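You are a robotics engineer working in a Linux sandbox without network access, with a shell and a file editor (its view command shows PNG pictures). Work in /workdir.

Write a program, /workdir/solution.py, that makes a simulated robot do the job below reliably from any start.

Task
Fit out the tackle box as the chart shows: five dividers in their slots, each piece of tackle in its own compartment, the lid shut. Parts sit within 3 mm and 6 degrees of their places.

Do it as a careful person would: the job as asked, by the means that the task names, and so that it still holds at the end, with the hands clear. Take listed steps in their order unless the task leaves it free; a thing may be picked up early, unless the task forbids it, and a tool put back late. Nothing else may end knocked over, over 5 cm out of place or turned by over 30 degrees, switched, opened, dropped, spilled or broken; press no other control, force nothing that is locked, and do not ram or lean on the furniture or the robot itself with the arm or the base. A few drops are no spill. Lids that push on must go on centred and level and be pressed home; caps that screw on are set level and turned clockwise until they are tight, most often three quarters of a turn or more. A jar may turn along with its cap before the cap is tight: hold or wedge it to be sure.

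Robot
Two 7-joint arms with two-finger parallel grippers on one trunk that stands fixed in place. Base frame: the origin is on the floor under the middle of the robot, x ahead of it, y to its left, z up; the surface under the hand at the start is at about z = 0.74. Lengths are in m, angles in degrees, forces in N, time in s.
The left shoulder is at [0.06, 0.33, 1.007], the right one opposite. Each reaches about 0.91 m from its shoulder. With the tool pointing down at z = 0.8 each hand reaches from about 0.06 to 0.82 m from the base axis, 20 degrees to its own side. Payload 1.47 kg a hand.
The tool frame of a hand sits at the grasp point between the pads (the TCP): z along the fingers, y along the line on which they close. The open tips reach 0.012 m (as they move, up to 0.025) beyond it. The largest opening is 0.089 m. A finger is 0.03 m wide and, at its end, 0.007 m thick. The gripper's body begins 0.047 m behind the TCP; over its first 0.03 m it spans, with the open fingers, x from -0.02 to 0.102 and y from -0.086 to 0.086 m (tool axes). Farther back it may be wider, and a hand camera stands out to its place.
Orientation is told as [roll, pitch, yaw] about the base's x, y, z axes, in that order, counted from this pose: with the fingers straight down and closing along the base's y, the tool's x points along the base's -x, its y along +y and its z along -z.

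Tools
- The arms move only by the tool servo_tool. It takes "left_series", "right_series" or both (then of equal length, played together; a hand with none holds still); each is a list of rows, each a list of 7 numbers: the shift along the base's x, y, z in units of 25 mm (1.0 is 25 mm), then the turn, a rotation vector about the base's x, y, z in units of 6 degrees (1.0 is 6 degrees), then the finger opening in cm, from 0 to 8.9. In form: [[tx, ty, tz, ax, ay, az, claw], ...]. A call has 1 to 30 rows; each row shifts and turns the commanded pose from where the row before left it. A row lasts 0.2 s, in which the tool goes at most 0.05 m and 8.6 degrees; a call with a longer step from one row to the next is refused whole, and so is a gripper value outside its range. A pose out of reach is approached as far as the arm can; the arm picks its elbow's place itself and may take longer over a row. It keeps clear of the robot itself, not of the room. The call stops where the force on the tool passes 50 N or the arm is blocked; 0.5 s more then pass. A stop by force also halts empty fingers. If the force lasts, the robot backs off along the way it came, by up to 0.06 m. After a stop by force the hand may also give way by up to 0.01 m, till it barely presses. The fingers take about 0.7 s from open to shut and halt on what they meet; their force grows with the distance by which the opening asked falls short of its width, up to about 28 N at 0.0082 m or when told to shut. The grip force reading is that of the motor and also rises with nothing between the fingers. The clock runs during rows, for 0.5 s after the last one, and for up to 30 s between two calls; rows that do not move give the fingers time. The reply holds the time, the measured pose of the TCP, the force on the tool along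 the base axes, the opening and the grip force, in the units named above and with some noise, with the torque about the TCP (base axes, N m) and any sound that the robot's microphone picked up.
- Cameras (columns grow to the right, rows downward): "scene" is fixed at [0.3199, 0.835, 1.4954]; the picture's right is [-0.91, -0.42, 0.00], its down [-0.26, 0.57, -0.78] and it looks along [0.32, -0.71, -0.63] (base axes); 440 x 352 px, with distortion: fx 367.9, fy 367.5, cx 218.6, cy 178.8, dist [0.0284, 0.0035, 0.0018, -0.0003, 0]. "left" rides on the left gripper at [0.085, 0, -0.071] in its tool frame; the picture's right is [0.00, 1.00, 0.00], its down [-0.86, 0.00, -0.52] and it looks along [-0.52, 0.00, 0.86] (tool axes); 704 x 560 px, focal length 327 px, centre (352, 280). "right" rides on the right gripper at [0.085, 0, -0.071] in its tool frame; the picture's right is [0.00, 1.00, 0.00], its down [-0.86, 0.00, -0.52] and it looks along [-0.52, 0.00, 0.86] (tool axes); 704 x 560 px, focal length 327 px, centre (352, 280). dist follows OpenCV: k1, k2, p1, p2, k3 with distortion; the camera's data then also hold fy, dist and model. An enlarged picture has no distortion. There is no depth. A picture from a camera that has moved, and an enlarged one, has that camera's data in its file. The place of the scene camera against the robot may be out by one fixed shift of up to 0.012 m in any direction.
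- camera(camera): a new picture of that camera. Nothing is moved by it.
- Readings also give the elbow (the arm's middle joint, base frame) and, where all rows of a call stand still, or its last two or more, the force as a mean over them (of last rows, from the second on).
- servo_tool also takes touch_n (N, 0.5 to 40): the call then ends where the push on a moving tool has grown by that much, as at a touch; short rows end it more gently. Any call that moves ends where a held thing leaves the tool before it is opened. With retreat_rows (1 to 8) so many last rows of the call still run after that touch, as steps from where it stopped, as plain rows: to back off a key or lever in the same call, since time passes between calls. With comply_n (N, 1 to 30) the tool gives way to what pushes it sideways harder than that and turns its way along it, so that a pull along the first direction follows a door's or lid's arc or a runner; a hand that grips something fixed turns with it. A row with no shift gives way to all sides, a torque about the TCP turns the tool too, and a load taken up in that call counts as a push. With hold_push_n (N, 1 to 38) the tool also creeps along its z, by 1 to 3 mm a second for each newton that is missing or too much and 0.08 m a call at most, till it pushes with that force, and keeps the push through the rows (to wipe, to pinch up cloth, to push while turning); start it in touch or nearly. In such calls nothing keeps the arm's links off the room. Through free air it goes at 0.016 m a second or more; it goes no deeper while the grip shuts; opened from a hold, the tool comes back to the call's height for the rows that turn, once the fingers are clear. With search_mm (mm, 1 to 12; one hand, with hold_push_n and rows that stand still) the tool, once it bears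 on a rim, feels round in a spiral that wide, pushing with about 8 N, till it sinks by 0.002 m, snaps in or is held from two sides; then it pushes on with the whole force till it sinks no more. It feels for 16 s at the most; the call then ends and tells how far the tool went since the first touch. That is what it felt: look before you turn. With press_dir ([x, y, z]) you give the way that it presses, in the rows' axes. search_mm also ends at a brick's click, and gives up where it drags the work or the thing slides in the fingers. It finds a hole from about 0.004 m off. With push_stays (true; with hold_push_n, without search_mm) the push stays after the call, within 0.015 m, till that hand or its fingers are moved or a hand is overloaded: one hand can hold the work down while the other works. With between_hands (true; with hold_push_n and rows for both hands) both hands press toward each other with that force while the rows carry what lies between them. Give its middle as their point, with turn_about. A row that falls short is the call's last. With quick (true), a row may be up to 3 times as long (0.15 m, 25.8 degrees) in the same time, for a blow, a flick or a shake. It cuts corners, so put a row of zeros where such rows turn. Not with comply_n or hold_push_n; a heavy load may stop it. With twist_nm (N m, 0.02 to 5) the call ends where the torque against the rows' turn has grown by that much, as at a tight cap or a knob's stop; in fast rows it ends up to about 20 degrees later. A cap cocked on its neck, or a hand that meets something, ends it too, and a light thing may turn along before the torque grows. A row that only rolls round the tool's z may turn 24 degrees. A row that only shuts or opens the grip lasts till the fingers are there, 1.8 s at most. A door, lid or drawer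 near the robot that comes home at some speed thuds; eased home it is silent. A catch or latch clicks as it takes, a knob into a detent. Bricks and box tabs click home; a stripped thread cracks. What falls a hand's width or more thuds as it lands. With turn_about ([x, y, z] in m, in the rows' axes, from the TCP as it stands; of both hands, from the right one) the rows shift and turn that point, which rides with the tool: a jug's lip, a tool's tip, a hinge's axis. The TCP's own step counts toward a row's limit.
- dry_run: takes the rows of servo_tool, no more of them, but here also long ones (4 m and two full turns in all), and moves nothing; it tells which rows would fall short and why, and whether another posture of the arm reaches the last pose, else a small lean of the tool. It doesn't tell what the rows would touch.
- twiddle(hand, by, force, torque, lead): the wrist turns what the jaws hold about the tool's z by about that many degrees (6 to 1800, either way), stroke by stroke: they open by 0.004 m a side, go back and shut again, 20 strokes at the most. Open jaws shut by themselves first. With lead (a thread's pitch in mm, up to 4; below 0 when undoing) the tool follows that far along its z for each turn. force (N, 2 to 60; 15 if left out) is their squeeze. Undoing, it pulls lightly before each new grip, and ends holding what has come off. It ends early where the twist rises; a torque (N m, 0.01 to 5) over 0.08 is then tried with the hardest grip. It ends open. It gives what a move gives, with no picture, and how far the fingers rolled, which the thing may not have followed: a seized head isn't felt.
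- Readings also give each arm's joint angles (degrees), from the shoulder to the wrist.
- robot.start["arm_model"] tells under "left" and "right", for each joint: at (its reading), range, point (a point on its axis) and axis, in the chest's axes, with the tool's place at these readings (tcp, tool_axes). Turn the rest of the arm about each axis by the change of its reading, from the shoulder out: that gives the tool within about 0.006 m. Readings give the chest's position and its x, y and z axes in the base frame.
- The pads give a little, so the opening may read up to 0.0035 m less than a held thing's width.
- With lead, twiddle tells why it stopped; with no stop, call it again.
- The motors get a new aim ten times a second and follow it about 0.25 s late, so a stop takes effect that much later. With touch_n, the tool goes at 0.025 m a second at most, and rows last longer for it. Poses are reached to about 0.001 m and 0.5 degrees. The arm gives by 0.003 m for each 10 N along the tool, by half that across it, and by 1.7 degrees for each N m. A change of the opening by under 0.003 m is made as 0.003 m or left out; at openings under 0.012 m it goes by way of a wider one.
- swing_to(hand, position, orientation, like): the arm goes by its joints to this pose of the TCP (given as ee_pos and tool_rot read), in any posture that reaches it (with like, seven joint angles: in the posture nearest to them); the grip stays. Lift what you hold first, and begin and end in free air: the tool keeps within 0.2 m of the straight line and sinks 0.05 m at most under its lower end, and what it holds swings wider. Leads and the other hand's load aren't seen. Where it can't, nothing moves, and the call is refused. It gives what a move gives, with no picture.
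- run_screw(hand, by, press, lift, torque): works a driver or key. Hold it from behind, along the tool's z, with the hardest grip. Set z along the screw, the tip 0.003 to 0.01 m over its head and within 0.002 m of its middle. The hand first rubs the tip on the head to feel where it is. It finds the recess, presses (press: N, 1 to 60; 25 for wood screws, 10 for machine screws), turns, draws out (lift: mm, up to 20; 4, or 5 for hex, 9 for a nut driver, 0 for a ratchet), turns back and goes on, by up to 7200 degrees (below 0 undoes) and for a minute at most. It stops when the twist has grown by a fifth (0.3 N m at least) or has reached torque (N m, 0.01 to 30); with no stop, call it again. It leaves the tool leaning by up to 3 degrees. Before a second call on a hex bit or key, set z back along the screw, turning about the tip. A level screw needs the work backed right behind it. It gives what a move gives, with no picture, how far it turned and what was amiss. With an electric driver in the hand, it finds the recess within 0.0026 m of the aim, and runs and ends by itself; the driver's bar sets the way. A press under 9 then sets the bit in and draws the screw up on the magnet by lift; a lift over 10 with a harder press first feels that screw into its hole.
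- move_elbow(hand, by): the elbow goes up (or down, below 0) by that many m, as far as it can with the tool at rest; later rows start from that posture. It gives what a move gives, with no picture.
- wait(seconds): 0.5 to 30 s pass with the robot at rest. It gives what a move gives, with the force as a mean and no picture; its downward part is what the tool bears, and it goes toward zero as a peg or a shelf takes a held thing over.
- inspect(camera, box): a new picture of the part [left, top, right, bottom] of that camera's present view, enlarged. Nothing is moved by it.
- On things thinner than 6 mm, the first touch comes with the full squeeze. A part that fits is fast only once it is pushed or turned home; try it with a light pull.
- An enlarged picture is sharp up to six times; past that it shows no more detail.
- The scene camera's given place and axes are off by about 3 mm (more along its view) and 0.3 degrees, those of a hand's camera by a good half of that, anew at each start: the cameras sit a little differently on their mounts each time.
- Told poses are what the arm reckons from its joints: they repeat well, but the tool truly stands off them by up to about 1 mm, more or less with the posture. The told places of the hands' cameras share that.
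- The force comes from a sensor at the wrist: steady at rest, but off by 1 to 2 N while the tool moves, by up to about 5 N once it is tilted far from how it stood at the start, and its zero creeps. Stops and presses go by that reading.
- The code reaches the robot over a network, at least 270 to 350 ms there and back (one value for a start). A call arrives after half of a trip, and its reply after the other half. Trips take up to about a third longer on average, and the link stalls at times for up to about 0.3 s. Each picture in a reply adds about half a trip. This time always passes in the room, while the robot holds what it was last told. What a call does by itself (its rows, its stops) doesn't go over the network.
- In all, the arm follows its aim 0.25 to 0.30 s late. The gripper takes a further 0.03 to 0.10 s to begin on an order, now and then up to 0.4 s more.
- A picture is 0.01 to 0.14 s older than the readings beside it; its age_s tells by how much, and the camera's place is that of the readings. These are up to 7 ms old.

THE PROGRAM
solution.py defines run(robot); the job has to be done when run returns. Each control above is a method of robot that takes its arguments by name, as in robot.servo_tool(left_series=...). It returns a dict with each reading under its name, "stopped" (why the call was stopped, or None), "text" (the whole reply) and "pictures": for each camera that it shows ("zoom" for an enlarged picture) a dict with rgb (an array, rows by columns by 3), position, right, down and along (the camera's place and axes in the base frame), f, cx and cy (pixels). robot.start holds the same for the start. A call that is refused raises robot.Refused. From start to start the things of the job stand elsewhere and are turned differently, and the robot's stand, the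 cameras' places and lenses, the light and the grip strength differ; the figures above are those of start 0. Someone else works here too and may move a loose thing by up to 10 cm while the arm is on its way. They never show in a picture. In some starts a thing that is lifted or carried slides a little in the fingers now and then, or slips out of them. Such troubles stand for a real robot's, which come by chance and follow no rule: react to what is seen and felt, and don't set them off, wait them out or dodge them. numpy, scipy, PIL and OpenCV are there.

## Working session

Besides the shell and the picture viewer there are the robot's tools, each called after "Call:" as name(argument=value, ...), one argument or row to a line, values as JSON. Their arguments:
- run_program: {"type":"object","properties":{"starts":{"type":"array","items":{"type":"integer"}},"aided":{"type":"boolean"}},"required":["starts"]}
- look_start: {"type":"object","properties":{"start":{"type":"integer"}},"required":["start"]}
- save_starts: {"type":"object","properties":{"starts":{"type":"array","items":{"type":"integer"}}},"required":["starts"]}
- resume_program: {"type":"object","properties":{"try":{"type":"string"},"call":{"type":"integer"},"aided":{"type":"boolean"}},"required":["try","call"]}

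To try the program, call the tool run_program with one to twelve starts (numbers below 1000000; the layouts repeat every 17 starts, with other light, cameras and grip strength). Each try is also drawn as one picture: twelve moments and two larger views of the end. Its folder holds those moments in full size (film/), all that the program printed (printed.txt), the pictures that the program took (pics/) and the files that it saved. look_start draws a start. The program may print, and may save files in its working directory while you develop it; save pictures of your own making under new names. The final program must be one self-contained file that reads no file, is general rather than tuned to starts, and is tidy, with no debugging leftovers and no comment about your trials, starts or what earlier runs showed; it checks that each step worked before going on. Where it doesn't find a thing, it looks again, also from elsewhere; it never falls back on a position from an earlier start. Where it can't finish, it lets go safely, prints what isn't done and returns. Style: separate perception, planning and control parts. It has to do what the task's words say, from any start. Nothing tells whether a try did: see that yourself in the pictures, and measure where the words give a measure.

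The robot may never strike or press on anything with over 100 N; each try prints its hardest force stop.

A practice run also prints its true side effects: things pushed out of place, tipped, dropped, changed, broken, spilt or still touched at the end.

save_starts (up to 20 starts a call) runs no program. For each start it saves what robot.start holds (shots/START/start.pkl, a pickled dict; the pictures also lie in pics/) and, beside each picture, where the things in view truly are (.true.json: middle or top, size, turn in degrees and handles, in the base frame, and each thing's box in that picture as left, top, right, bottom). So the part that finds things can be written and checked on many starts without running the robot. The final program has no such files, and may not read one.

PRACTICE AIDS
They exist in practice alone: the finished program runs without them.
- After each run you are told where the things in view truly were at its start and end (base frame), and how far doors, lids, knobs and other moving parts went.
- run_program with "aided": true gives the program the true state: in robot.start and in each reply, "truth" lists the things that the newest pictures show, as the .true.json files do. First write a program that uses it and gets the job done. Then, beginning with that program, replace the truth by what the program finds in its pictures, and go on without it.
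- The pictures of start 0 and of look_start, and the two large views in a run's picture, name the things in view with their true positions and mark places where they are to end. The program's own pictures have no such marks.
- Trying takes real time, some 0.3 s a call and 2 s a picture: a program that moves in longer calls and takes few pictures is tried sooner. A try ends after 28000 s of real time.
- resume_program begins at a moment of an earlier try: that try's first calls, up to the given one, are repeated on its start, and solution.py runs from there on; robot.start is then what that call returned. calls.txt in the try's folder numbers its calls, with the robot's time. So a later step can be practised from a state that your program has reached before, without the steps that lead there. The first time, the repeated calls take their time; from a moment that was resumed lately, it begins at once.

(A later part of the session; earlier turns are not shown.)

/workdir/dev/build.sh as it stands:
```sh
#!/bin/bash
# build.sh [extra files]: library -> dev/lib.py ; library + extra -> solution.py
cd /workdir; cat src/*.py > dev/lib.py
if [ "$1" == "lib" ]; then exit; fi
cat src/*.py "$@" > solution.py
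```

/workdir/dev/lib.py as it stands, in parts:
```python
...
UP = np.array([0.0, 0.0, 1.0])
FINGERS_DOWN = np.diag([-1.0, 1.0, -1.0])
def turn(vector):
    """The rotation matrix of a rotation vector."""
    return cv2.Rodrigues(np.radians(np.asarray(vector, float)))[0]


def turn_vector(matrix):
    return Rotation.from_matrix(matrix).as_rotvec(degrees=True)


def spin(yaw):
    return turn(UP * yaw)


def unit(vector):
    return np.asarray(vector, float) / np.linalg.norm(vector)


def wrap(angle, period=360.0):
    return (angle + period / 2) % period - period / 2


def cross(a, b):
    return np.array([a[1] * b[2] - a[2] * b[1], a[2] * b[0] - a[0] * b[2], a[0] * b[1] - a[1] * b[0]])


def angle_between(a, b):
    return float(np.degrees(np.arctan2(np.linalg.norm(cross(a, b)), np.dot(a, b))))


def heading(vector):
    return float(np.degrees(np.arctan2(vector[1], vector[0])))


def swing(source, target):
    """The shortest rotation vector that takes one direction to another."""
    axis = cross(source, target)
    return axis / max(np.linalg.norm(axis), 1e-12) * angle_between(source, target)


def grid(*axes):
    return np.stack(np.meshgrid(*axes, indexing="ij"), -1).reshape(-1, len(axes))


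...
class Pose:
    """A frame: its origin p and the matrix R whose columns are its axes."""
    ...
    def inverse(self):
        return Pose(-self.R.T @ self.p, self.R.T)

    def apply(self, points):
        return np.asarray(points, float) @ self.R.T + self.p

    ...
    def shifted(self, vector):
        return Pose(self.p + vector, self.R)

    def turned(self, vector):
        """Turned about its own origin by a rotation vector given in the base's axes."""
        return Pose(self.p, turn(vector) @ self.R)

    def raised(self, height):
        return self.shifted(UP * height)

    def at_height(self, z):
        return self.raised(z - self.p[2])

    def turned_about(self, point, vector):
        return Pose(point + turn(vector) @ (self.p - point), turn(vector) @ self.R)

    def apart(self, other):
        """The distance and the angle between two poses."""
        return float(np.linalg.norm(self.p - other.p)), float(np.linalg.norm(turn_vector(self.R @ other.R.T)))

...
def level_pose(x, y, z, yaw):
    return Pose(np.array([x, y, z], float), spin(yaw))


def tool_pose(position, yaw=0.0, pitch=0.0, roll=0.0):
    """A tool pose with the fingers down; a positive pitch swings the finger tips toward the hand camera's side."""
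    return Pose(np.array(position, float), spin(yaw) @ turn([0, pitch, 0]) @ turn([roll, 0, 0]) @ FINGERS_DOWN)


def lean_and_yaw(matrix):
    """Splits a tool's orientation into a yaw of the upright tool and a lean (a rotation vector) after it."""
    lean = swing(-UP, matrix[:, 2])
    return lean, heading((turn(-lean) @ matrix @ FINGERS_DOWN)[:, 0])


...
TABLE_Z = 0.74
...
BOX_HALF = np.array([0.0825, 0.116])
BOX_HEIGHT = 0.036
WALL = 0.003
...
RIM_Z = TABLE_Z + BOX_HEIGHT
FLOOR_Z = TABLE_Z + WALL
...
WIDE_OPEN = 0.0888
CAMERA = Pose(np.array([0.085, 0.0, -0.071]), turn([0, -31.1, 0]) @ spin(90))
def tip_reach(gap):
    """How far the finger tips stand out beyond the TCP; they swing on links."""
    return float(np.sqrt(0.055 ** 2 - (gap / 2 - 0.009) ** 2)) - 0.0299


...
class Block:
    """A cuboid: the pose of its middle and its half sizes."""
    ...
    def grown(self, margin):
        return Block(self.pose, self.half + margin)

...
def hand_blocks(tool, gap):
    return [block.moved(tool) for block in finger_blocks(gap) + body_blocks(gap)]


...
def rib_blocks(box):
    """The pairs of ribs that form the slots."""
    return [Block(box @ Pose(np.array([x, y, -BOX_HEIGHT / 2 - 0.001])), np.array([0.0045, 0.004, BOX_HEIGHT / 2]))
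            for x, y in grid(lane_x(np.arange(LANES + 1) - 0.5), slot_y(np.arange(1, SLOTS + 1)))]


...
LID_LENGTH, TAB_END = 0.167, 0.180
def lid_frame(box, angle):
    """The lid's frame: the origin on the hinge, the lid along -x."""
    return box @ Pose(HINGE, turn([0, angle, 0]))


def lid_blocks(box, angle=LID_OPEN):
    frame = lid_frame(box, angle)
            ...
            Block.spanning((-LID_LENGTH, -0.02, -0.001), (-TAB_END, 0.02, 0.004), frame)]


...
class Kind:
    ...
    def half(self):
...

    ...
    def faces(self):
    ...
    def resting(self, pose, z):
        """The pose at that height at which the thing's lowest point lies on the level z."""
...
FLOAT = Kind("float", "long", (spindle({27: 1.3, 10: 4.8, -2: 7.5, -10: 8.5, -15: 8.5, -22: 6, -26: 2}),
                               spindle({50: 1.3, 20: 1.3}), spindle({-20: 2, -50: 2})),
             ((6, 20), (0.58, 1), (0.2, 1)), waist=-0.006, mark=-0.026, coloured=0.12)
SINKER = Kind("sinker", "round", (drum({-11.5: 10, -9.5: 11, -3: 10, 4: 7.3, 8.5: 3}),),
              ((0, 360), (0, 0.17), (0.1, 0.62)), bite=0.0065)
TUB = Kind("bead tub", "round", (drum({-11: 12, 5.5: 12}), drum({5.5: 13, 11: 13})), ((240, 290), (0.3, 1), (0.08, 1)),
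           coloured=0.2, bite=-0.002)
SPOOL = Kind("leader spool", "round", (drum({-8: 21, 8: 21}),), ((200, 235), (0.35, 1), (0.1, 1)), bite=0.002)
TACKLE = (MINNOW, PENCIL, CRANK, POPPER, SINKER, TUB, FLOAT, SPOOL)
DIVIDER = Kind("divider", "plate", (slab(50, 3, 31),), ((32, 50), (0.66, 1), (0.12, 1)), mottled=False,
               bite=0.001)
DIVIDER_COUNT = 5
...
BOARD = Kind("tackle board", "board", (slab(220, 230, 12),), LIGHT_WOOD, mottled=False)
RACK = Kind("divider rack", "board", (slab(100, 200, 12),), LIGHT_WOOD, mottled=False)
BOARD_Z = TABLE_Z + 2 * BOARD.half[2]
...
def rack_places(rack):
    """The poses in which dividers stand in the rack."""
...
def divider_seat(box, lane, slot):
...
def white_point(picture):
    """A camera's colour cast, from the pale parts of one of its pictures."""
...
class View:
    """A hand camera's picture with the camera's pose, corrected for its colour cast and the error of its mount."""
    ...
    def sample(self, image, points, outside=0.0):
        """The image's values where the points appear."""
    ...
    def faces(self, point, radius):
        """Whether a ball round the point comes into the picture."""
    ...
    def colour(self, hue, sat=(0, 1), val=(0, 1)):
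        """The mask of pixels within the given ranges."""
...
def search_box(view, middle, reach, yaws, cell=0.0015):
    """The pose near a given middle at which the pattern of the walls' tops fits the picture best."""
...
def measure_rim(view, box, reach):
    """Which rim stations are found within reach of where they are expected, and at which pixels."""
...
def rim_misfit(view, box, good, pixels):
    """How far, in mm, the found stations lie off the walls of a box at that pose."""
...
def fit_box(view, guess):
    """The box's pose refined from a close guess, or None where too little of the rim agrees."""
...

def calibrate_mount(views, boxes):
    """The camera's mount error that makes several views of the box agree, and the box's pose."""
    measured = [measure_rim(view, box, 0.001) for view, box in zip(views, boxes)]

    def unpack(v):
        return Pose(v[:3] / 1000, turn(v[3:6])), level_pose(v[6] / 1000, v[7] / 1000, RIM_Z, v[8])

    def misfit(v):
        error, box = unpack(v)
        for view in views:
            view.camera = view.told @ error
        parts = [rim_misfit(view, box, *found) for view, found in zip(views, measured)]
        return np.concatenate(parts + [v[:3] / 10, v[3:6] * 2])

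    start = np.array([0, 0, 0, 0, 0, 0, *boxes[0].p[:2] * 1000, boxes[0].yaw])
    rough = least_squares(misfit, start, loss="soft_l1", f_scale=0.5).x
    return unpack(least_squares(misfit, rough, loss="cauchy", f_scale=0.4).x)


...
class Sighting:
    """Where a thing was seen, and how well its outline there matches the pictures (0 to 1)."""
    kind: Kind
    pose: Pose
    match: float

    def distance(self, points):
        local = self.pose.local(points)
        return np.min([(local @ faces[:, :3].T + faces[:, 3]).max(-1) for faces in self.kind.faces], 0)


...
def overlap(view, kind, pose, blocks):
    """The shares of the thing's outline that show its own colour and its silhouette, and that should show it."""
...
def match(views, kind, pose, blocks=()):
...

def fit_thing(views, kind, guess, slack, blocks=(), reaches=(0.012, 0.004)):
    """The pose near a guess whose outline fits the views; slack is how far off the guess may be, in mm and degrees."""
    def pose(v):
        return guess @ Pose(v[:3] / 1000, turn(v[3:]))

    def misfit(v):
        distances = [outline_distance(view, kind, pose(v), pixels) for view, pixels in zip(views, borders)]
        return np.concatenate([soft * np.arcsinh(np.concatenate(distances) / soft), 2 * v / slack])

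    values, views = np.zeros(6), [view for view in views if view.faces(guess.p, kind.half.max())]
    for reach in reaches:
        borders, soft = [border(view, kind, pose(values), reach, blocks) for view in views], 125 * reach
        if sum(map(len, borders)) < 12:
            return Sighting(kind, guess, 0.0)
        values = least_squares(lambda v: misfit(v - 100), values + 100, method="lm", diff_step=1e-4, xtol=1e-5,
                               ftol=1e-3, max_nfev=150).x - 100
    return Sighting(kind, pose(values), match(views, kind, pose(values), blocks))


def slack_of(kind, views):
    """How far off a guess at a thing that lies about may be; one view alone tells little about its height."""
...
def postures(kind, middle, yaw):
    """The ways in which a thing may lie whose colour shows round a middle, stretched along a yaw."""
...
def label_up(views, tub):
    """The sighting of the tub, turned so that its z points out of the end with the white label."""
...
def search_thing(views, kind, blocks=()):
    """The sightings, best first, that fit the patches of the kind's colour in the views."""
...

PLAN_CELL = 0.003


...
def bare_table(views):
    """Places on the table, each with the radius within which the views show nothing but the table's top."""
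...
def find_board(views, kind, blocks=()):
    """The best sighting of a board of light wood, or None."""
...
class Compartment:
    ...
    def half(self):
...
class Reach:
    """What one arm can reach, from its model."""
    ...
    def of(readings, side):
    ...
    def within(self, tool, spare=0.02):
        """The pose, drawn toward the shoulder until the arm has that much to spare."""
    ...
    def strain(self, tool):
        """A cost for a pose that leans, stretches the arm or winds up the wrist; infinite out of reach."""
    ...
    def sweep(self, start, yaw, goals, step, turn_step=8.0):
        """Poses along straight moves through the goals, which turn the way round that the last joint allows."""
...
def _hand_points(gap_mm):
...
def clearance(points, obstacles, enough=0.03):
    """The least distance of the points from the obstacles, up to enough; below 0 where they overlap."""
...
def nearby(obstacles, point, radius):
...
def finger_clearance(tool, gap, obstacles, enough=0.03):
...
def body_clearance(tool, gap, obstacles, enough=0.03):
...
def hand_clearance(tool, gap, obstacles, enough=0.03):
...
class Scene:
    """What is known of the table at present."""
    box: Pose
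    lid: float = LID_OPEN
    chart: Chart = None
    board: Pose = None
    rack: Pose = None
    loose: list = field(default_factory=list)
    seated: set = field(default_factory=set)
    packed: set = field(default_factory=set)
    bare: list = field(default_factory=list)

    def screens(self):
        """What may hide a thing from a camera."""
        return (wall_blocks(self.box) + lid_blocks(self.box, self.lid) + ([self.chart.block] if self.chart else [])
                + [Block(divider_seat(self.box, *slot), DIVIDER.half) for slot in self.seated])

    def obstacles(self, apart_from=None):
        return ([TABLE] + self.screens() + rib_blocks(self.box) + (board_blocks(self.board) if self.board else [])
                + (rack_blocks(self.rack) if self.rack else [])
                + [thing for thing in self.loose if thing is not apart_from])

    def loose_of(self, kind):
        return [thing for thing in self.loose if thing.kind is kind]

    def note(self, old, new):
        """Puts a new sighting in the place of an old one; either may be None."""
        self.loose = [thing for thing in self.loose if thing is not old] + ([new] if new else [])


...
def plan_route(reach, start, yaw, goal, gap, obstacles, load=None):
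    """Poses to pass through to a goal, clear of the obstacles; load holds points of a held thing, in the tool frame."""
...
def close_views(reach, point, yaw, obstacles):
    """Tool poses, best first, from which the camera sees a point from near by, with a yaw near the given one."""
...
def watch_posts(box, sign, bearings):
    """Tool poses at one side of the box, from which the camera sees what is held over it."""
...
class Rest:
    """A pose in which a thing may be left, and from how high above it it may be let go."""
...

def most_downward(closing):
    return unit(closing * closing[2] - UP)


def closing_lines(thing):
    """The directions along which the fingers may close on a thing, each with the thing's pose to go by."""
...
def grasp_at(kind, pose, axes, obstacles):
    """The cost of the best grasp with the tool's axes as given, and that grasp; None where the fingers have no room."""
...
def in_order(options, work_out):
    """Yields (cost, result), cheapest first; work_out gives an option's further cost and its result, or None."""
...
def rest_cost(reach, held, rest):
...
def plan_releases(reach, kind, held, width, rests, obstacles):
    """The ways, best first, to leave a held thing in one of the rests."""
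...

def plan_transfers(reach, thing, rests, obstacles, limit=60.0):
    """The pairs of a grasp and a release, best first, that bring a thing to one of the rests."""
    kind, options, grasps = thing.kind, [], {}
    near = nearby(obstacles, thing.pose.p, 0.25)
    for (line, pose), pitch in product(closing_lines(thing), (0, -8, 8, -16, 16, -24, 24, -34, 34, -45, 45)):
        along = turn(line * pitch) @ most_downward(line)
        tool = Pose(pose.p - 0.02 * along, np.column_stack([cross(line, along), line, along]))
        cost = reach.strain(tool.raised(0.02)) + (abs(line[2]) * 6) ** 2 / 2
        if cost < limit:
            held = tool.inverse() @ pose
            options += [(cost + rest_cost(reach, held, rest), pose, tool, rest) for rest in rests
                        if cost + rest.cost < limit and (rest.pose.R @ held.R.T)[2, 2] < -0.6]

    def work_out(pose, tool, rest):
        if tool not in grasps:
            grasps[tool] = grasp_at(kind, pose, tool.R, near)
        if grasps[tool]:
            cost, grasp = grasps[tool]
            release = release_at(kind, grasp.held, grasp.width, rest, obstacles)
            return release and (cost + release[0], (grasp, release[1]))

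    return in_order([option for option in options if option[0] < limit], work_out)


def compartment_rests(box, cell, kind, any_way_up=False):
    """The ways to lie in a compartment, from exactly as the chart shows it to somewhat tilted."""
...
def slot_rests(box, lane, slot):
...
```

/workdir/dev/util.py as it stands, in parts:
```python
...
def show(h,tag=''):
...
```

View /workdir/dev/a.png

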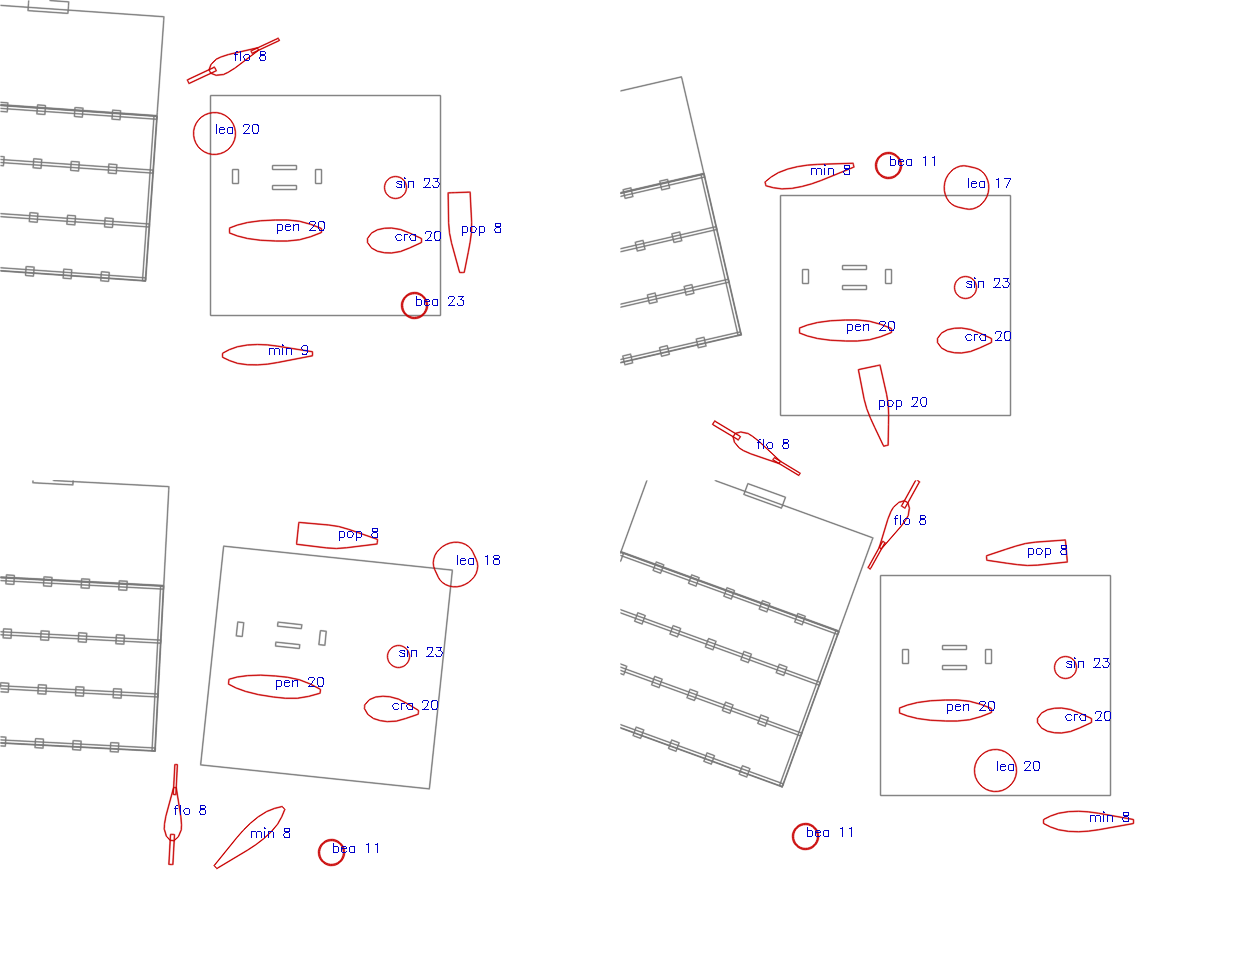

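```bash
cd /workdir; tail -n 30 runs/006_start10/printed.txt | cut -c1-260; ls runs/006_start10/pics | head -5; head -5 runs/006_start10/calls.txt; cat runs/006_start10/printed.txt | grep -n -i -E 'stop|sound' | cut -c1-250 | head
```

```text
  err [0.2 0.1 0.4]
 r [0.5219, -0.2088, 0.8861] [0.3, 0.1, 86.7] F [-0.1, -0.5, -0.2] gap 0.0888 0.0 j7 103.9 
insert l [0.5283, -0.0089, 0.7831] [0.4, -14.9, -3.7] F [-0.1, 0.3, 1.1] gap 0.0028 24.5 j7 -100.9 ['stopped in row 11 (left hand): the force on the tool changed by as much as was asked; the ']
  err [ 0.4 -0.6  1.8]
[{'name': 'yellow divider', 'centre': [0.481, 0.032, 0.759], 'size': [0.003, 0.05, 0.031], 'yaw': -93.0, 'tilt': 0, 'foot_top_z': [0.744, 0.775]}, {'name': 'yellow divider', 'centre': [0.533, -0.009, 0.759], 'size': [0.003, 0.05, 0.031], 'yaw': -94.0, 'tilt': 
 r [0.6751, -0.096, 0.9509] [-0.1, -0.3, -93.2] F [0.3, -0.1, -0.2] gap 0.0 23.3 j7 -66.5 
 r [0.6743, -0.0967, 0.9038] [0.1, 0.1, -93.3] F [0.3, 0.3, -0.3] gap 0.0 23.1 j7 -66.5 
115 r [0.631, -0.0948, 0.9272] [0.2, 0.1, -93.3] F [0.2, 0.0, 0.1] gap 0.0 22.5 j7 -64.7 
[110.0] [0.479, -0.006, 0.758]
105 r [0.6091, -0.0934, 0.9382] [-0.4, 0.0, -93.3] F [0.3, 0.2, 0.0] gap 0.0 22.8 j7 -63.8 
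[102.1] [0.479, -0.006, 0.758]
95 r [0.5847, -0.092, 0.9448] [0.1, -0.2, -93.3] F [-0.2, 0.1, -0.3] gap 0.0 22.8 j7 -62.3 
[93.6] [0.479, -0.006, 0.758]
85 r [0.5589, -0.0899, 0.9459] [-0.2, 0.1, -93.3] F [0.2, 0.3, 0.0] gap 0.0 22.4 j7 -61.1 
[84.2] [0.479, -0.006, 0.758]
75 r [0.5341, -0.0892, 0.9448] [-0.2, 0.1, -93.3] F [0.4, 0.0, 0.0] gap 0.0 23.1 j7 -59.8 
[-0.0] [0.479, -0.006, 0.758]
60 r [0.4972, -0.0869, 0.9315] [0.2, -0.2, -93.3] F [0.2, 0.0, -0.2] gap 0.0 22.3 j7 -57.2 
[-0.0] [0.479, -0.006, 0.758]
45 r [0.4653, -0.0848, 0.9123] [0.4, 0.2, -93.3] F [0.1, -0.3, -0.2] gap 0.0 23.2 j7 -55.2 
[-0.0] [0.479, -0.006, 0.758]
30 r [0.4405, -0.0839, 0.8846] [-0.3, 0.1, -93.3] F [0.1, 0.3, -0.1] gap 0.0 22.6 j7 -53.8 
[-0.0] [0.479, -0.006, 0.758]
15 r [0.4228, -0.0821, 0.8499] [-0.1, -0.1, -93.6] F [0.2, 0.3, 0.0] gap 0.0 22.1 j7 -51.7 
[-0.0] [0.479, -0.006, 0.758]
5 r [0.4163, -0.0824, 0.8252] [-0.1, -0.1, -93.6] F [0.2, 0.1, -0.3] gap 0.0 22.8 j7 -51.0 
[-0.0] [0.479, -0.006, 0.758]
press r [0.4166, -0.0823, 0.8032] [0.3, 0.0, -93.2] F [-2.2, -2.7, 12.5] gap 0.0 22.0 j7 -50.7 
[{'name': 'tackle box lid', 'centre': [0.478, -0.005, 0.778], 'handles': [[0.391, 0.0, 0.779]], 'moves': 'turns', 'axis': [0.06, 1.0, 0.0], 'pivot': [0.564, -0.01, 0.777], 'now': -0.0, 'shut_open': [0.0, 125.0]}]
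[{'name': 'tackle box lid', 'centre': [0.478, -0.005, 0.778], 'handles': [[0.391, 0.0, 0.779]], 'moves': 'turns', 'axis': [0.06, 1.0, 0.0], 'pivot': [0.564, -0.01, 0.777], 'now': -0.0, 'shut_open': [0.0, 125.0]}]
000_left.json
000_left.png
000_right.json
000_right.png
000_scene.json
1 2.3 s servo_tool
2 4.0 s servo_tool
3 4.4 s camera
4 7.3 s servo_tool
5 7.6 s camera
17:insert l [0.4822, 0.0317, 0.8133] [-0.2, 0.1, -3.3] F [0.1, -0.1, 0.0] gap 0.0028 25.2 j7 -120.9 ['stopped in row 3 (left hand): the force on the tool changed by as much as was asked; the c']
31:insert l [0.5283, -0.0089, 0.7831] [0.4, -14.9, -3.7] F [-0.1, 0.3, 1.1] gap 0.0028 24.5 j7 -100.9 ['stopped in row 11 (left hand): the force on the tool changed by as much as was asked; the ']
```

```bash
cd /workdir; cat > src/m_control.py <<'E'

# ======================================================================================================================
# Control
# ======================================================================================================================

ROW_SHIFT, ROW_TURN, MAX_ROWS = 0.025, 6.0, 30


class Setback(Exception):
    """A step that didn't work out; the job goes on from what is seen next."""


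class Rig:
    """The robot with its latest readings and its two hands."""

    def __init__(self, robot):
        self.robot = robot
        self.readings = dict(robot.start)
        self.left, self.right = Hand(self, "left"), Hand(self, "right")

    def call(self, control, **arguments):
        try:
            reply = getattr(self.robot, control)(**arguments)
        except self.robot.Refused as refusal:
            raise Setback(f"{control} was refused: {refusal}") from refusal
        if control != "dry_run":
            self.readings.update(reply)
        return reply


class Hand:
    """One arm with its gripper and camera."""

    def __init__(self, rig, side):
        self.rig, self.side = rig, side
        self.sign = 1 if side == "left" else -1
        self.reach = Reach.of(rig.readings, side)
        self.first_picture = rig.readings["pictures"].get(side) or self.picture()
        self.white = white_point(self.first_picture)
        self.mount_error = Pose()
        self.asked_gap = WIDE_OPEN
        self.load = None

    def reading(self, name):
        return self.rig.readings[f"{self.side}_{name}"]

    @property
    def other(self):
        return self.rig.right if self is self.rig.left else self.rig.left

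    @property
    def pose(self):
        angles = Rotation.from_euler("xyz", self.reading("tool_rot"), degrees=True)
        return Pose(np.array(self.reading("ee_pos"), float), angles.as_matrix() @ FINGERS_DOWN)

    @property
    def gap(self):
        return float(self.reading("finger_gap"))

    @property
    def blocks(self):
        return hand_blocks(self.pose, self.gap)

    @property
    def wound_yaw(self):
        """The tool's yaw, counted on through full turns as the last joint counts it."""
        expected = heading(self.pose.p - self.reading("elbow")) + self.sign * (180 + self.reading("joint angles")[6])
        return expected + wrap(lean_and_yaw(self.pose.R)[1] - expected)

    def picture(self):
        return self.rig.call("camera", camera=self.side)["pictures"][self.side]

    def look(self, at=None, zoom=1.0):
        """A new view; with a zoom, of the part of the picture round a point."""
        if at is None:
            picture = self.picture()
        else:
            size = np.array(self.first_picture["rgb"].shape[1::-1])
            local = (self.pose @ CAMERA).local(at)
            middle = local[:2] / local[2] * self.first_picture["f"] + size / 2
            corner = np.clip(middle - size / zoom / 2, 0, size - size / zoom)
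            box = [int(value) for value in (*corner, *(corner + size / zoom))]
            picture = self.rig.call("inspect", camera=self.side, box=box)["pictures"]["zoom"]
        return View(picture, self.mount_error, self.white, self.blocks + self.other.blocks)

    def rows(self, poses, gaps):
        return [[*map(float, (end.p - start.p) / ROW_SHIFT), *map(float, turn_vector(end.R @ start.R.T) / ROW_TURN),
                 100 * float(min(gap, WIDE_OPEN))] for start, end, gap in zip([self.pose, *poses], poses, gaps)]

    def play(self, poses, gaps, **options):
        """Goes through the poses, one a row; gives why it was stopped, or None."""
        for first in range(0, len(poses), MAX_ROWS):
            rows = self.rows(poses[first:first + MAX_ROWS], gaps[first:first + MAX_ROWS])
            self.asked_gap = rows[-1][-1] / 100
            reply = self.rig.call("servo_tool", **{f"{self.side}_series": rows}, **options)
            if reply["stopped"] or self.pose.apart(poses[first + len(rows) - 1])[0] > 0.008:
                return reply["stopped"] or "the arm fell short"
        return None

    def move(self, *goals, gap=None, step=0.04, **options):
        poses = self.reach.sweep(self.pose, self.wound_yaw, goals, step, min(7.5, step * 400))
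        return self.play(poses, [self.asked_gap if gap is None else gap] * len(poses), **options)

    def grip(self, gap):
        self.play([self.pose], [gap])

    def can_reach(self, *goals):
        poses = self.reach.sweep(self.pose, self.wound_yaw, goals, 0.3, 60.0)
        reply = self.rig.call("dry_run", **{f"{self.side}_series": self.rows(poses, [self.asked_gap] * len(poses))})
        return "fall short" not in reply["text"]

    def holds(self, width):
        """Whether the shut fingers have stopped on a thing of about that width."""
        return max(0.6 * width - 0.002, 0.0012) < self.gap < width + 0.005


class Mover:
    """Takes the hands from place to place round what stands on the table."""

    def __init__(self, rig, scene):
        self.rig, self.scene = rig, scene

    def route(self, hand, goal, gap):
        obstacles = self.scene.obstacles() + [block.grown(0.015) for block in hand.other.blocks]
        load = None if hand.load is None else hand.load.pose.apply(hand.load.kind.skin)
        return plan_route(hand.reach, hand.pose, hand.wound_yaw, goal, max(gap, hand.gap), obstacles, load)

    def travel(self, hand, goal, gap=None):
        gap = hand.asked_gap if gap is None else gap
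        if hand_clearance(goal, gap, hand.other.blocks, 0.05) < 0.04 and hand.other.load is None:
            self.park(hand.other)
        for _ in range(2):
            route = self.route(hand, goal, gap)
            if route is None:
                raise Setback(f"the {hand.side} hand has no free way")
            stopped = hand.move(*route, gap=gap)
            if hand.load is not None and not hand.holds(hand.load.width):
                raise Setback(f"the {hand.load.kind.name} slipped out")
            shift, angle = hand.pose.apart(goal)
            if shift < 0.004 and angle < 3:
                return
            if stopped and "short" not in stopped:
                break
        raise Setback(f"the {hand.side} hand didn't arrive: {stopped}")

    def travel_to_any(self, hand, goals, gap=None, tries=6):
        """Goes to the first of the goals that the arm can reach, and gives it."""
        for goal in islice(goals, tries):
            route = self.route(hand, goal, hand.gap if gap is None else gap)
            if route and hand.can_reach(*route):
                self.travel(hand, goal, gap)
                return goal
        raise Setback(f"the {hand.side} hand can't get where it should")

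    def park(self, hand):
        home = tool_pose([0.36, 0.46 * hand.sign, 1.0], 40 * hand.sign)
        if hand.pose.apart(home)[0] > 0.02:
            self.travel(hand, home)

    def post(self, hand, bearings):
        """Brings a hand to where its camera watches the box."""
        posts = list(watch_posts(self.scene.box, hand.sign, bearings))
        if all(hand.pose.apart(post)[0] > 0.04 for post in posts):
            self.travel_to_any(hand, posts, WIDE_OPEN)
E
cat > src/n_scout.py <<'E'

class Scout:
    """Moves the cameras about and keeps the scene up to date with what they show."""

    def __init__(self, mover):
        self.mover, self.rig, self.scene = mover, mover.rig, mover.scene
        self.offset = Pose()

    def look_from(self, hand, pose):
        self.mover.travel(hand, hand.reach.within(pose), WIDE_OPEN)
        return hand.look()

    def views_from(self, hand, poses):
        """A view from each of the poses that the hand gets to."""
        for pose in poses:
            try:
                yield self.look_from(hand, pose)
            except Setback:
                continue

    # ---- Box and chart

    def find_box(self):
        for hand in (self.rig.left, self.rig.right):
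            self.mover.park(hand.other)
            places = ((0.45, 0.06), (0.35, 0.0), (0.55, 0.1), (0.45, 0.3))
            for view in self.views_from(hand, (tool_pose([x, y * hand.sign, 1.05]) for x, y in places)):
                box = find_box(view)
                if box is not None:
                    self.scene.box = box.at_height(RIM_Z)
                    return
        raise Setback("the box wasn't found")

    def calibrate(self, hand):
        """Learns how the hand's camera sits on its mount, from views of the box at several turns of the wrist."""
        self.mover.park(hand.other)
        for height in (0.17, 0.2, 0.15):
            over = self.scene.box.apply([-0.04, 0.04 * hand.sign, height])
            poses = [tool_pose(over, yaw * hand.sign, pitch) for yaw, pitch in ((0, 0), (60, 10), (130, 0))]
            views = list(self.views_from(hand, poses))
            boxes = [follow_box(view, self.scene.box) for view in views]
            if len(views) == len(poses) and all(box is not None and box.apart(boxes[0])[0] < 0.015 for box in boxes):
                error, box = calibrate_mount(views, boxes)
                if rims_agree(views, box):
                    hand.mount_error, self.scene.box = error, box
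                    return
            self.scene.box = next((box.at_height(RIM_Z) for box in boxes[::-1] if box is not None), self.scene.box)
        raise Setback(f"the {hand.side} camera couldn't be set against the box")

    def read_chart(self):
        x, y = self.scene.box.p[:2]
        for hand in (self.rig.left, self.rig.right):
            poses = (tool_pose([max(x - back, 0.38), y + aside * hand.sign, 1.02], yaw * hand.sign, pitch)
                     for back, aside, yaw, pitch in ((0.1, 0.29, 5, -40), (0.15, 0.36, -8, -32), (0.05, 0.24, 18, -45),
                                                     (0.1, 0.29, 40, -40), (0.15, 0.1, -10, -40)))
            for view in self.views_from(hand, poses):
                self.scene.chart = read_chart(view)
                if self.scene.chart:
                    return
        raise Setback("the chart couldn't be read")

    def check_box(self, hand):
        """Takes the box's pose from a view of this hand, as it stands."""
        view = hand.look()
        box = follow_box(view, self.scene.box)
        if box is not None:
            self.scene.box = box.at_height(RIM_Z)
        return view, box

    def watch(self, hand, point, zoom):
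        """Views of a point over the box from a hand and from its partner, both in terms of the first hand's arm.

        The arms reckon their places slightly differently; the box, which both cameras see, ties them together.
        """
        far_view, far_box = self.check_box(hand.other)
        view, box = self.check_box(hand)
        if box is None and far_box is None:
            raise Setback("the box is out of sight")
        if box is not None and far_box is not None and box.apart(far_box)[0] < 0.008:
            offset = box @ far_box.inverse()
            self.offset = offset if hand is self.rig.left else offset.inverse()
        offset = self.offset if hand is self.rig.left else self.offset.inverse()
        self.scene.box = box if box is not None else offset @ far_box
        if zoom:
            far_view = hand.other.look(point, zoom)
        far_view.camera = offset @ far_view.camera
        return [far_view, view]

    # ---- Loose things

    def survey(self, hand, kinds, wide=False):
        """Looks over the hand's side of the table for things of these kinds, and for the boards."""
        scene, turn_out = self.scene, 25 * hand.sign
        places = [(0.36, 0.14, 0), (0.36, 0.40, 0), (0.6, 0.40, 0), (0.58, 0.2, 0), (0.62, 0.28, -15)]
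        if wide:
            places = [(0.3, 0.02, 0), (0.5, 0.0, 0), (0.6, 0.12, -20), (0.45, 0.28, 0), (0.66, 0.42, -15),
                      (0.45, 0.55, 0), (0.28, 0.3, 10)]
            turn_out = 60 * hand.sign
        views = list(self.views_from(hand, (tool_pose([x, y * hand.sign, 1.0], turn_out * (1 - abs(pitch) / 20), pitch)
                                            for x, y, pitch in places)))
        self.note_boards(views)
        scene.bare = [spot for spot in scene.bare if spot[0][1] * hand.sign < 0] + bare_table(views)
        for kind in kinds:
            self.note_things(views, kind)

    def note_boards(self, views):
        for name, kind in (("board", BOARD), ("rack", RACK)):
            found = find_board(views, kind, self.scene.screens())
            if found:
                setattr(self.scene, name, found.pose)

    def note_things(self, views, kind):
        """Brings the loose things of a kind up to date with the views."""
        scene = self.scene
        found = search_thing(views, kind, scene.screens())
        if kind is DIVIDER and scene.rack:
            found = racked_dividers(views, scene.rack, scene.screens()) + found
        room = DIVIDER_COUNT - len(scene.seated) if kind is DIVIDER else 1
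        found = distinct([thing for thing in found if thing.match > 0.55 and not scene.is_seated(thing)])[:room]
        known = [thing for thing in scene.loose_of(kind) if not is_gone(views, thing, scene.screens())]
        scene.loose = [thing for thing in scene.loose if thing.kind is not kind] + distinct(found + known)[:room]

    def search(self, kind):
        """Looks for a thing over ever more of the table."""
        hands = (self.rig.left, self.rig.right) if kind is DIVIDER else (self.rig.right, self.rig.left)
        for hand, wide in ((hands[0], False), (hands[0], True), (hands[1], False), (hands[1], True)):
            if self.scene.loose_of(kind):
                break
            self.survey(hand, [kind], wide)
        if not self.scene.loose_of(kind):
            raise Setback(f"the {kind.name} wasn't found")

    def inspect(self, hand, thing):
        """A close sighting of a thing from two sides."""
        scene, views, taken = self.scene, [], []
        for _ in range(4):
            yaws = [yaw for yaw in range(0, 360, 45) if not taken or abs(wrap(yaw - taken[-1])) > 80]
            options = [(cost + abs(wrap(yaw - hand.wound_yaw)) / 60 + 3 * (yaw in taken), yaw, tool) for yaw in yaws
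                       for cost, tool in islice(close_views(hand.reach, thing.pose.p, yaw, scene.obstacles(thing)), 1)]
            options.sort(key=lambda option: option[0])
            goal = self.mover.travel_to_any(hand, [option[2] for option in options], WIDE_OPEN)
            taken.append(next(yaw for _, yaw, tool in options if tool is goal))
            views = [*views[-1:], hand.look()]
            seen = sight_again(views, thing, scene.screens_for(thing))
            if seen is None and len(views) > 1:
                views = views[-1:]
                seen = sight_again(views, thing, scene.screens_for(thing))
            if seen is None:
                continue
            near = seen.pose.apart(thing.pose)[0] < 0.04
            if len(views) > 1 and near:
                self.refine_boards(views)
                seen = settle(views, seen, scene.levels(seen), scene.screens_for(thing))
            scene.note(thing, seen)
            thing = seen
            if len(views) > 1 and near:
                return thing
        scene.note(thing, None)
        raise Setback(f"the {thing.kind.name} isn't where it was")

    def refine_boards(self, views):
        for name, kind in (("board", BOARD), ("rack", RACK)):
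            pose = getattr(self.scene, name)
            if pose is not None and any(view.faces(pose.p, 0.0) for view in views):
                seen = fit_thing(views, kind, pose, np.array([3, 3, 0.1, 0.1, 0.1, 1]), self.scene.screens())
                if seen.match > 0.65:
                    setattr(self.scene, name, seen.pose)

    def confirm(self, hand, thing):
        """The sighting refined by a view from where the hand stands, or None if the thing is no longer just there."""
        view, screens = hand.look(), self.scene.screens_for(thing)
        now = fit_thing([view], thing.kind, thing.pose, slack_of(thing.kind, [view]), screens, (0.006, 0.004))
        shift, angle = now.pose.apart(thing.pose)
        if now.match < 0.45 or shift > 0.004 or (angle > 8 and thing.kind.form != "round"):
            return None
        seen = fit_thing([*thing.views[-2:], view], thing.kind, thing.pose, LYING_SLACK, screens, (0.004,))
        self.scene.note(thing, seen)
        return seen

    def in_hand(self, hand):
        """Measures the box, and how the thing sits between the fingers."""
        load, tool = hand.load, hand.pose
        views = self.watch(hand, (tool @ load.pose).p, 3.0 if load.kind is DIVIDER else 2.0)
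        closing = np.abs(load.pose.R[1])
        slack = np.concatenate([8 - 7.3 * closing, 1.5 + 8.5 * closing])
        seen = fit_thing(views, load.kind, tool @ load.pose, slack, self.scene.screens(), (0.012, 0.005, 0.0025))
        if seen.match > 0.5:
            hand.load = replace(load, pose=tool.inverse() @ seen.pose)
        return seen.match > 0.5

    def views_of_box(self, hand, point):
        """Views of a place in the box from two sides, with the box's pose brought up to date."""
        views = []
        for yaw in (70, 200):
            for _ in range(2):
                above = point + [0, 0, 0.05]
                options = close_views(hand.reach, above, self.scene.box.yaw + yaw * hand.sign, self.scene.obstacles())
                self.mover.travel_to_any(hand, (tool for _, tool in options), WIDE_OPEN)
                before = self.scene.box
                view, _ = self.check_box(hand)
                if self.scene.box.apart(before)[0] < 0.005:
                    break
                point, views = self.scene.box.apply(before.local(point)), []
            views.append(view)
        return views
E
cat > src/p_handle.py <<'E'

@dataclass(frozen=True, eq=False)
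class Load:
    """A thing in a hand: its pose in the tool frame and its width between the fingers."""
    kind: Kind
    pose: Pose
    width: float


class Handler:
    """Picks things up, puts them down and works the lid."""

    def __init__(self, scout):
        self.scout, self.mover, self.rig, self.scene = scout, scout.mover, scout.rig, scout.scene
        self.failed = []

    def choose(self, hand, thing, rests):
        """The best grasp and release for bringing a thing to one of the rests that hasn't failed before, or None."""
        plans = plan_transfers(hand.reach, thing, rests, self.scene.obstacles(thing))
        refused = []
        for _, (grasp, release) in islice(plans, 200):
            if any(is_alike(grasp.tool, tool) for tool in self.failed + refused):
                continue
            if hand.can_reach(hand.reach.within(grasp.tool.raised(0.1)), grasp.tool, grasp.tool.raised(0.06),
                              release.tool.raised(0.05), release.tool):
                return grasp, release
            refused.append(grasp.tool)
            if len(refused) > 10:
                break
        return None

    def pick(self, hand, thing, grasp):
        """Takes a thing and lifts it."""
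        scene, kind = self.scene, thing.kind
        self.mover.travel(hand, grasp.tool.shifted(-0.065 * grasp.way_in), max(grasp.opening, 0.05))
        seen = self.scout.confirm(hand, thing)
        if seen is None:
            scene.note(thing, replace(thing, views=()))
            raise Setback(f"the {kind.name} has moved")
        tool = seen.pose @ thing.pose.inverse() @ grasp.tool
        hand.grip(grasp.opening)
        stopped = hand.move(tool.shifted(-0.03 * grasp.way_in), touch_n=12) or hand.move(tool, step=0.005, touch_n=6)
        blocked = stopped and hand.pose.apart(tool)[0] > 0.003
        if stopped and not blocked:
            hand.move(hand.pose.shifted(-0.001 * grasp.way_in))
        if not blocked:
            hand.grip(0.0)
        if blocked or not hand.holds(grasp.width):
            hand.grip(grasp.opening)
            hand.move(tool.shifted(-0.06 * grasp.way_in), step=0.02)
            scene.note(seen, replace(seen, views=()))
            self.failed.append(grasp.tool)
            raise Setback(f"the fingers {'were blocked at' if blocked else 'missed'} the {kind.name}")
        held = hand.pose.inverse() @ seen.pose
        hand.load = Load(kind, held.shifted([0, -(held.apply([kind.waist, 0, 0]))[1], 0]), grasp.width)
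        scene.note(seen, None)
        hand.move(hand.pose.shifted(-0.015 * grasp.way_in), hand.pose.shifted(-0.05 * grasp.way_in), step=0.012)
        if not hand.holds(grasp.width):
            raise Setback(f"the {kind.name} slipped out")

    def best_release(self, hand, rests):
        load = hand.load
        for _, release in plan_releases(hand.reach, load.kind, load.pose, load.width, rests, self.scene.obstacles()):
            return release
        raise Setback(f"the {load.kind.name} can't be put down as it sits in the fingers")

    def line_up(self, hand, rests_in):
        """Holds the load over its place in the box until measuring both no longer changes the plan."""
        release = self.best_release(hand, rests_in(self.scene.box))
        for _ in range(4):
            hover = hover_pose(release.tool, hand.load, 0.014)
            self.mover.travel(hand, hover)
            measured = self.scout.in_hand(hand)
            release = self.best_release(hand, rests_in(self.scene.box))
            shift, angle = hover_pose(release.tool, hand.load, 0.014).apart(hover)
            if shift < 0.005 and angle < 4 and (measured or hand.load.kind is not DIVIDER):
                return release
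        raise Setback(f"the {hand.load.kind.name} couldn't be lined up with its place")

    def put_in_box(self, hand, rests_in):
        """Lowers the load into its place in the box and lets go; gives the pose in which it should now rest."""
        for _ in range(4):
            release, load = self.line_up(hand, rests_in), hand.load
            way = (tilted_entry(release.tool, load, self.scene.box) if load.kind is DIVIDER
                   else [hover_pose(release.tool, load, 0.004), release.tool])
            hand.move(*way, step=0.005, touch_n=6)
            if not hand.holds(load.width):
                raise Setback(f"the {load.kind.name} slipped out")
            if hand.pose.p[2] < release.tool.p[2] + 0.003:
                self.let_go(hand, release.opening)
                return release.rest.pose
            hand.move(hand.pose.at_height(hover_pose(release.tool, load, 0.014).p[2]), step=0.01)
        raise Setback(f"the {hand.load.kind.name} didn't go in")

    def put_on_table(self, hand, rests):
        release, load = self.best_release(hand, rests), hand.load
        self.mover.travel(hand, release.tool.raised(0.025))
        hand.move(release.tool, step=0.005, touch_n=5)
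        left_at = hand.pose @ load.pose
        self.let_go(hand, release.opening + 0.006)
        self.scene.note(None, Sighting(load.kind, left_at, 1.0))

    @staticmethod
    def let_go(hand, opening):
        hand.grip(opening)
        hand.load = None
        hand.move(hand.pose.raised(0.01), hand.pose.raised(0.055), step=0.012)

    def shove(self, hand, thing):
        """Pushes a thing that can't be gripped where it lies a little way into the open."""
        scene = self.scene
        for start, end in islice(plan_shoves(hand.reach, thing, scene.obstacles(thing), scene.bare), 8):
            if not any(is_alike(start, tool) for tool in self.failed) and hand.can_reach(start.raised(0.05), start, end):
                self.failed.append(start)
                self.mover.travel(hand, start.raised(0.04), 0.0)
                scene.note(thing, replace(thing, views=()))
                if not hand.move(start, step=0.005, touch_n=5):
                    hand.move(end, step=0.005, touch_n=8)
                back = hand.pose.shifted(0.003 * unit(start.p - end.p))
                hand.move(back, back.raised(0.05), step=0.012)
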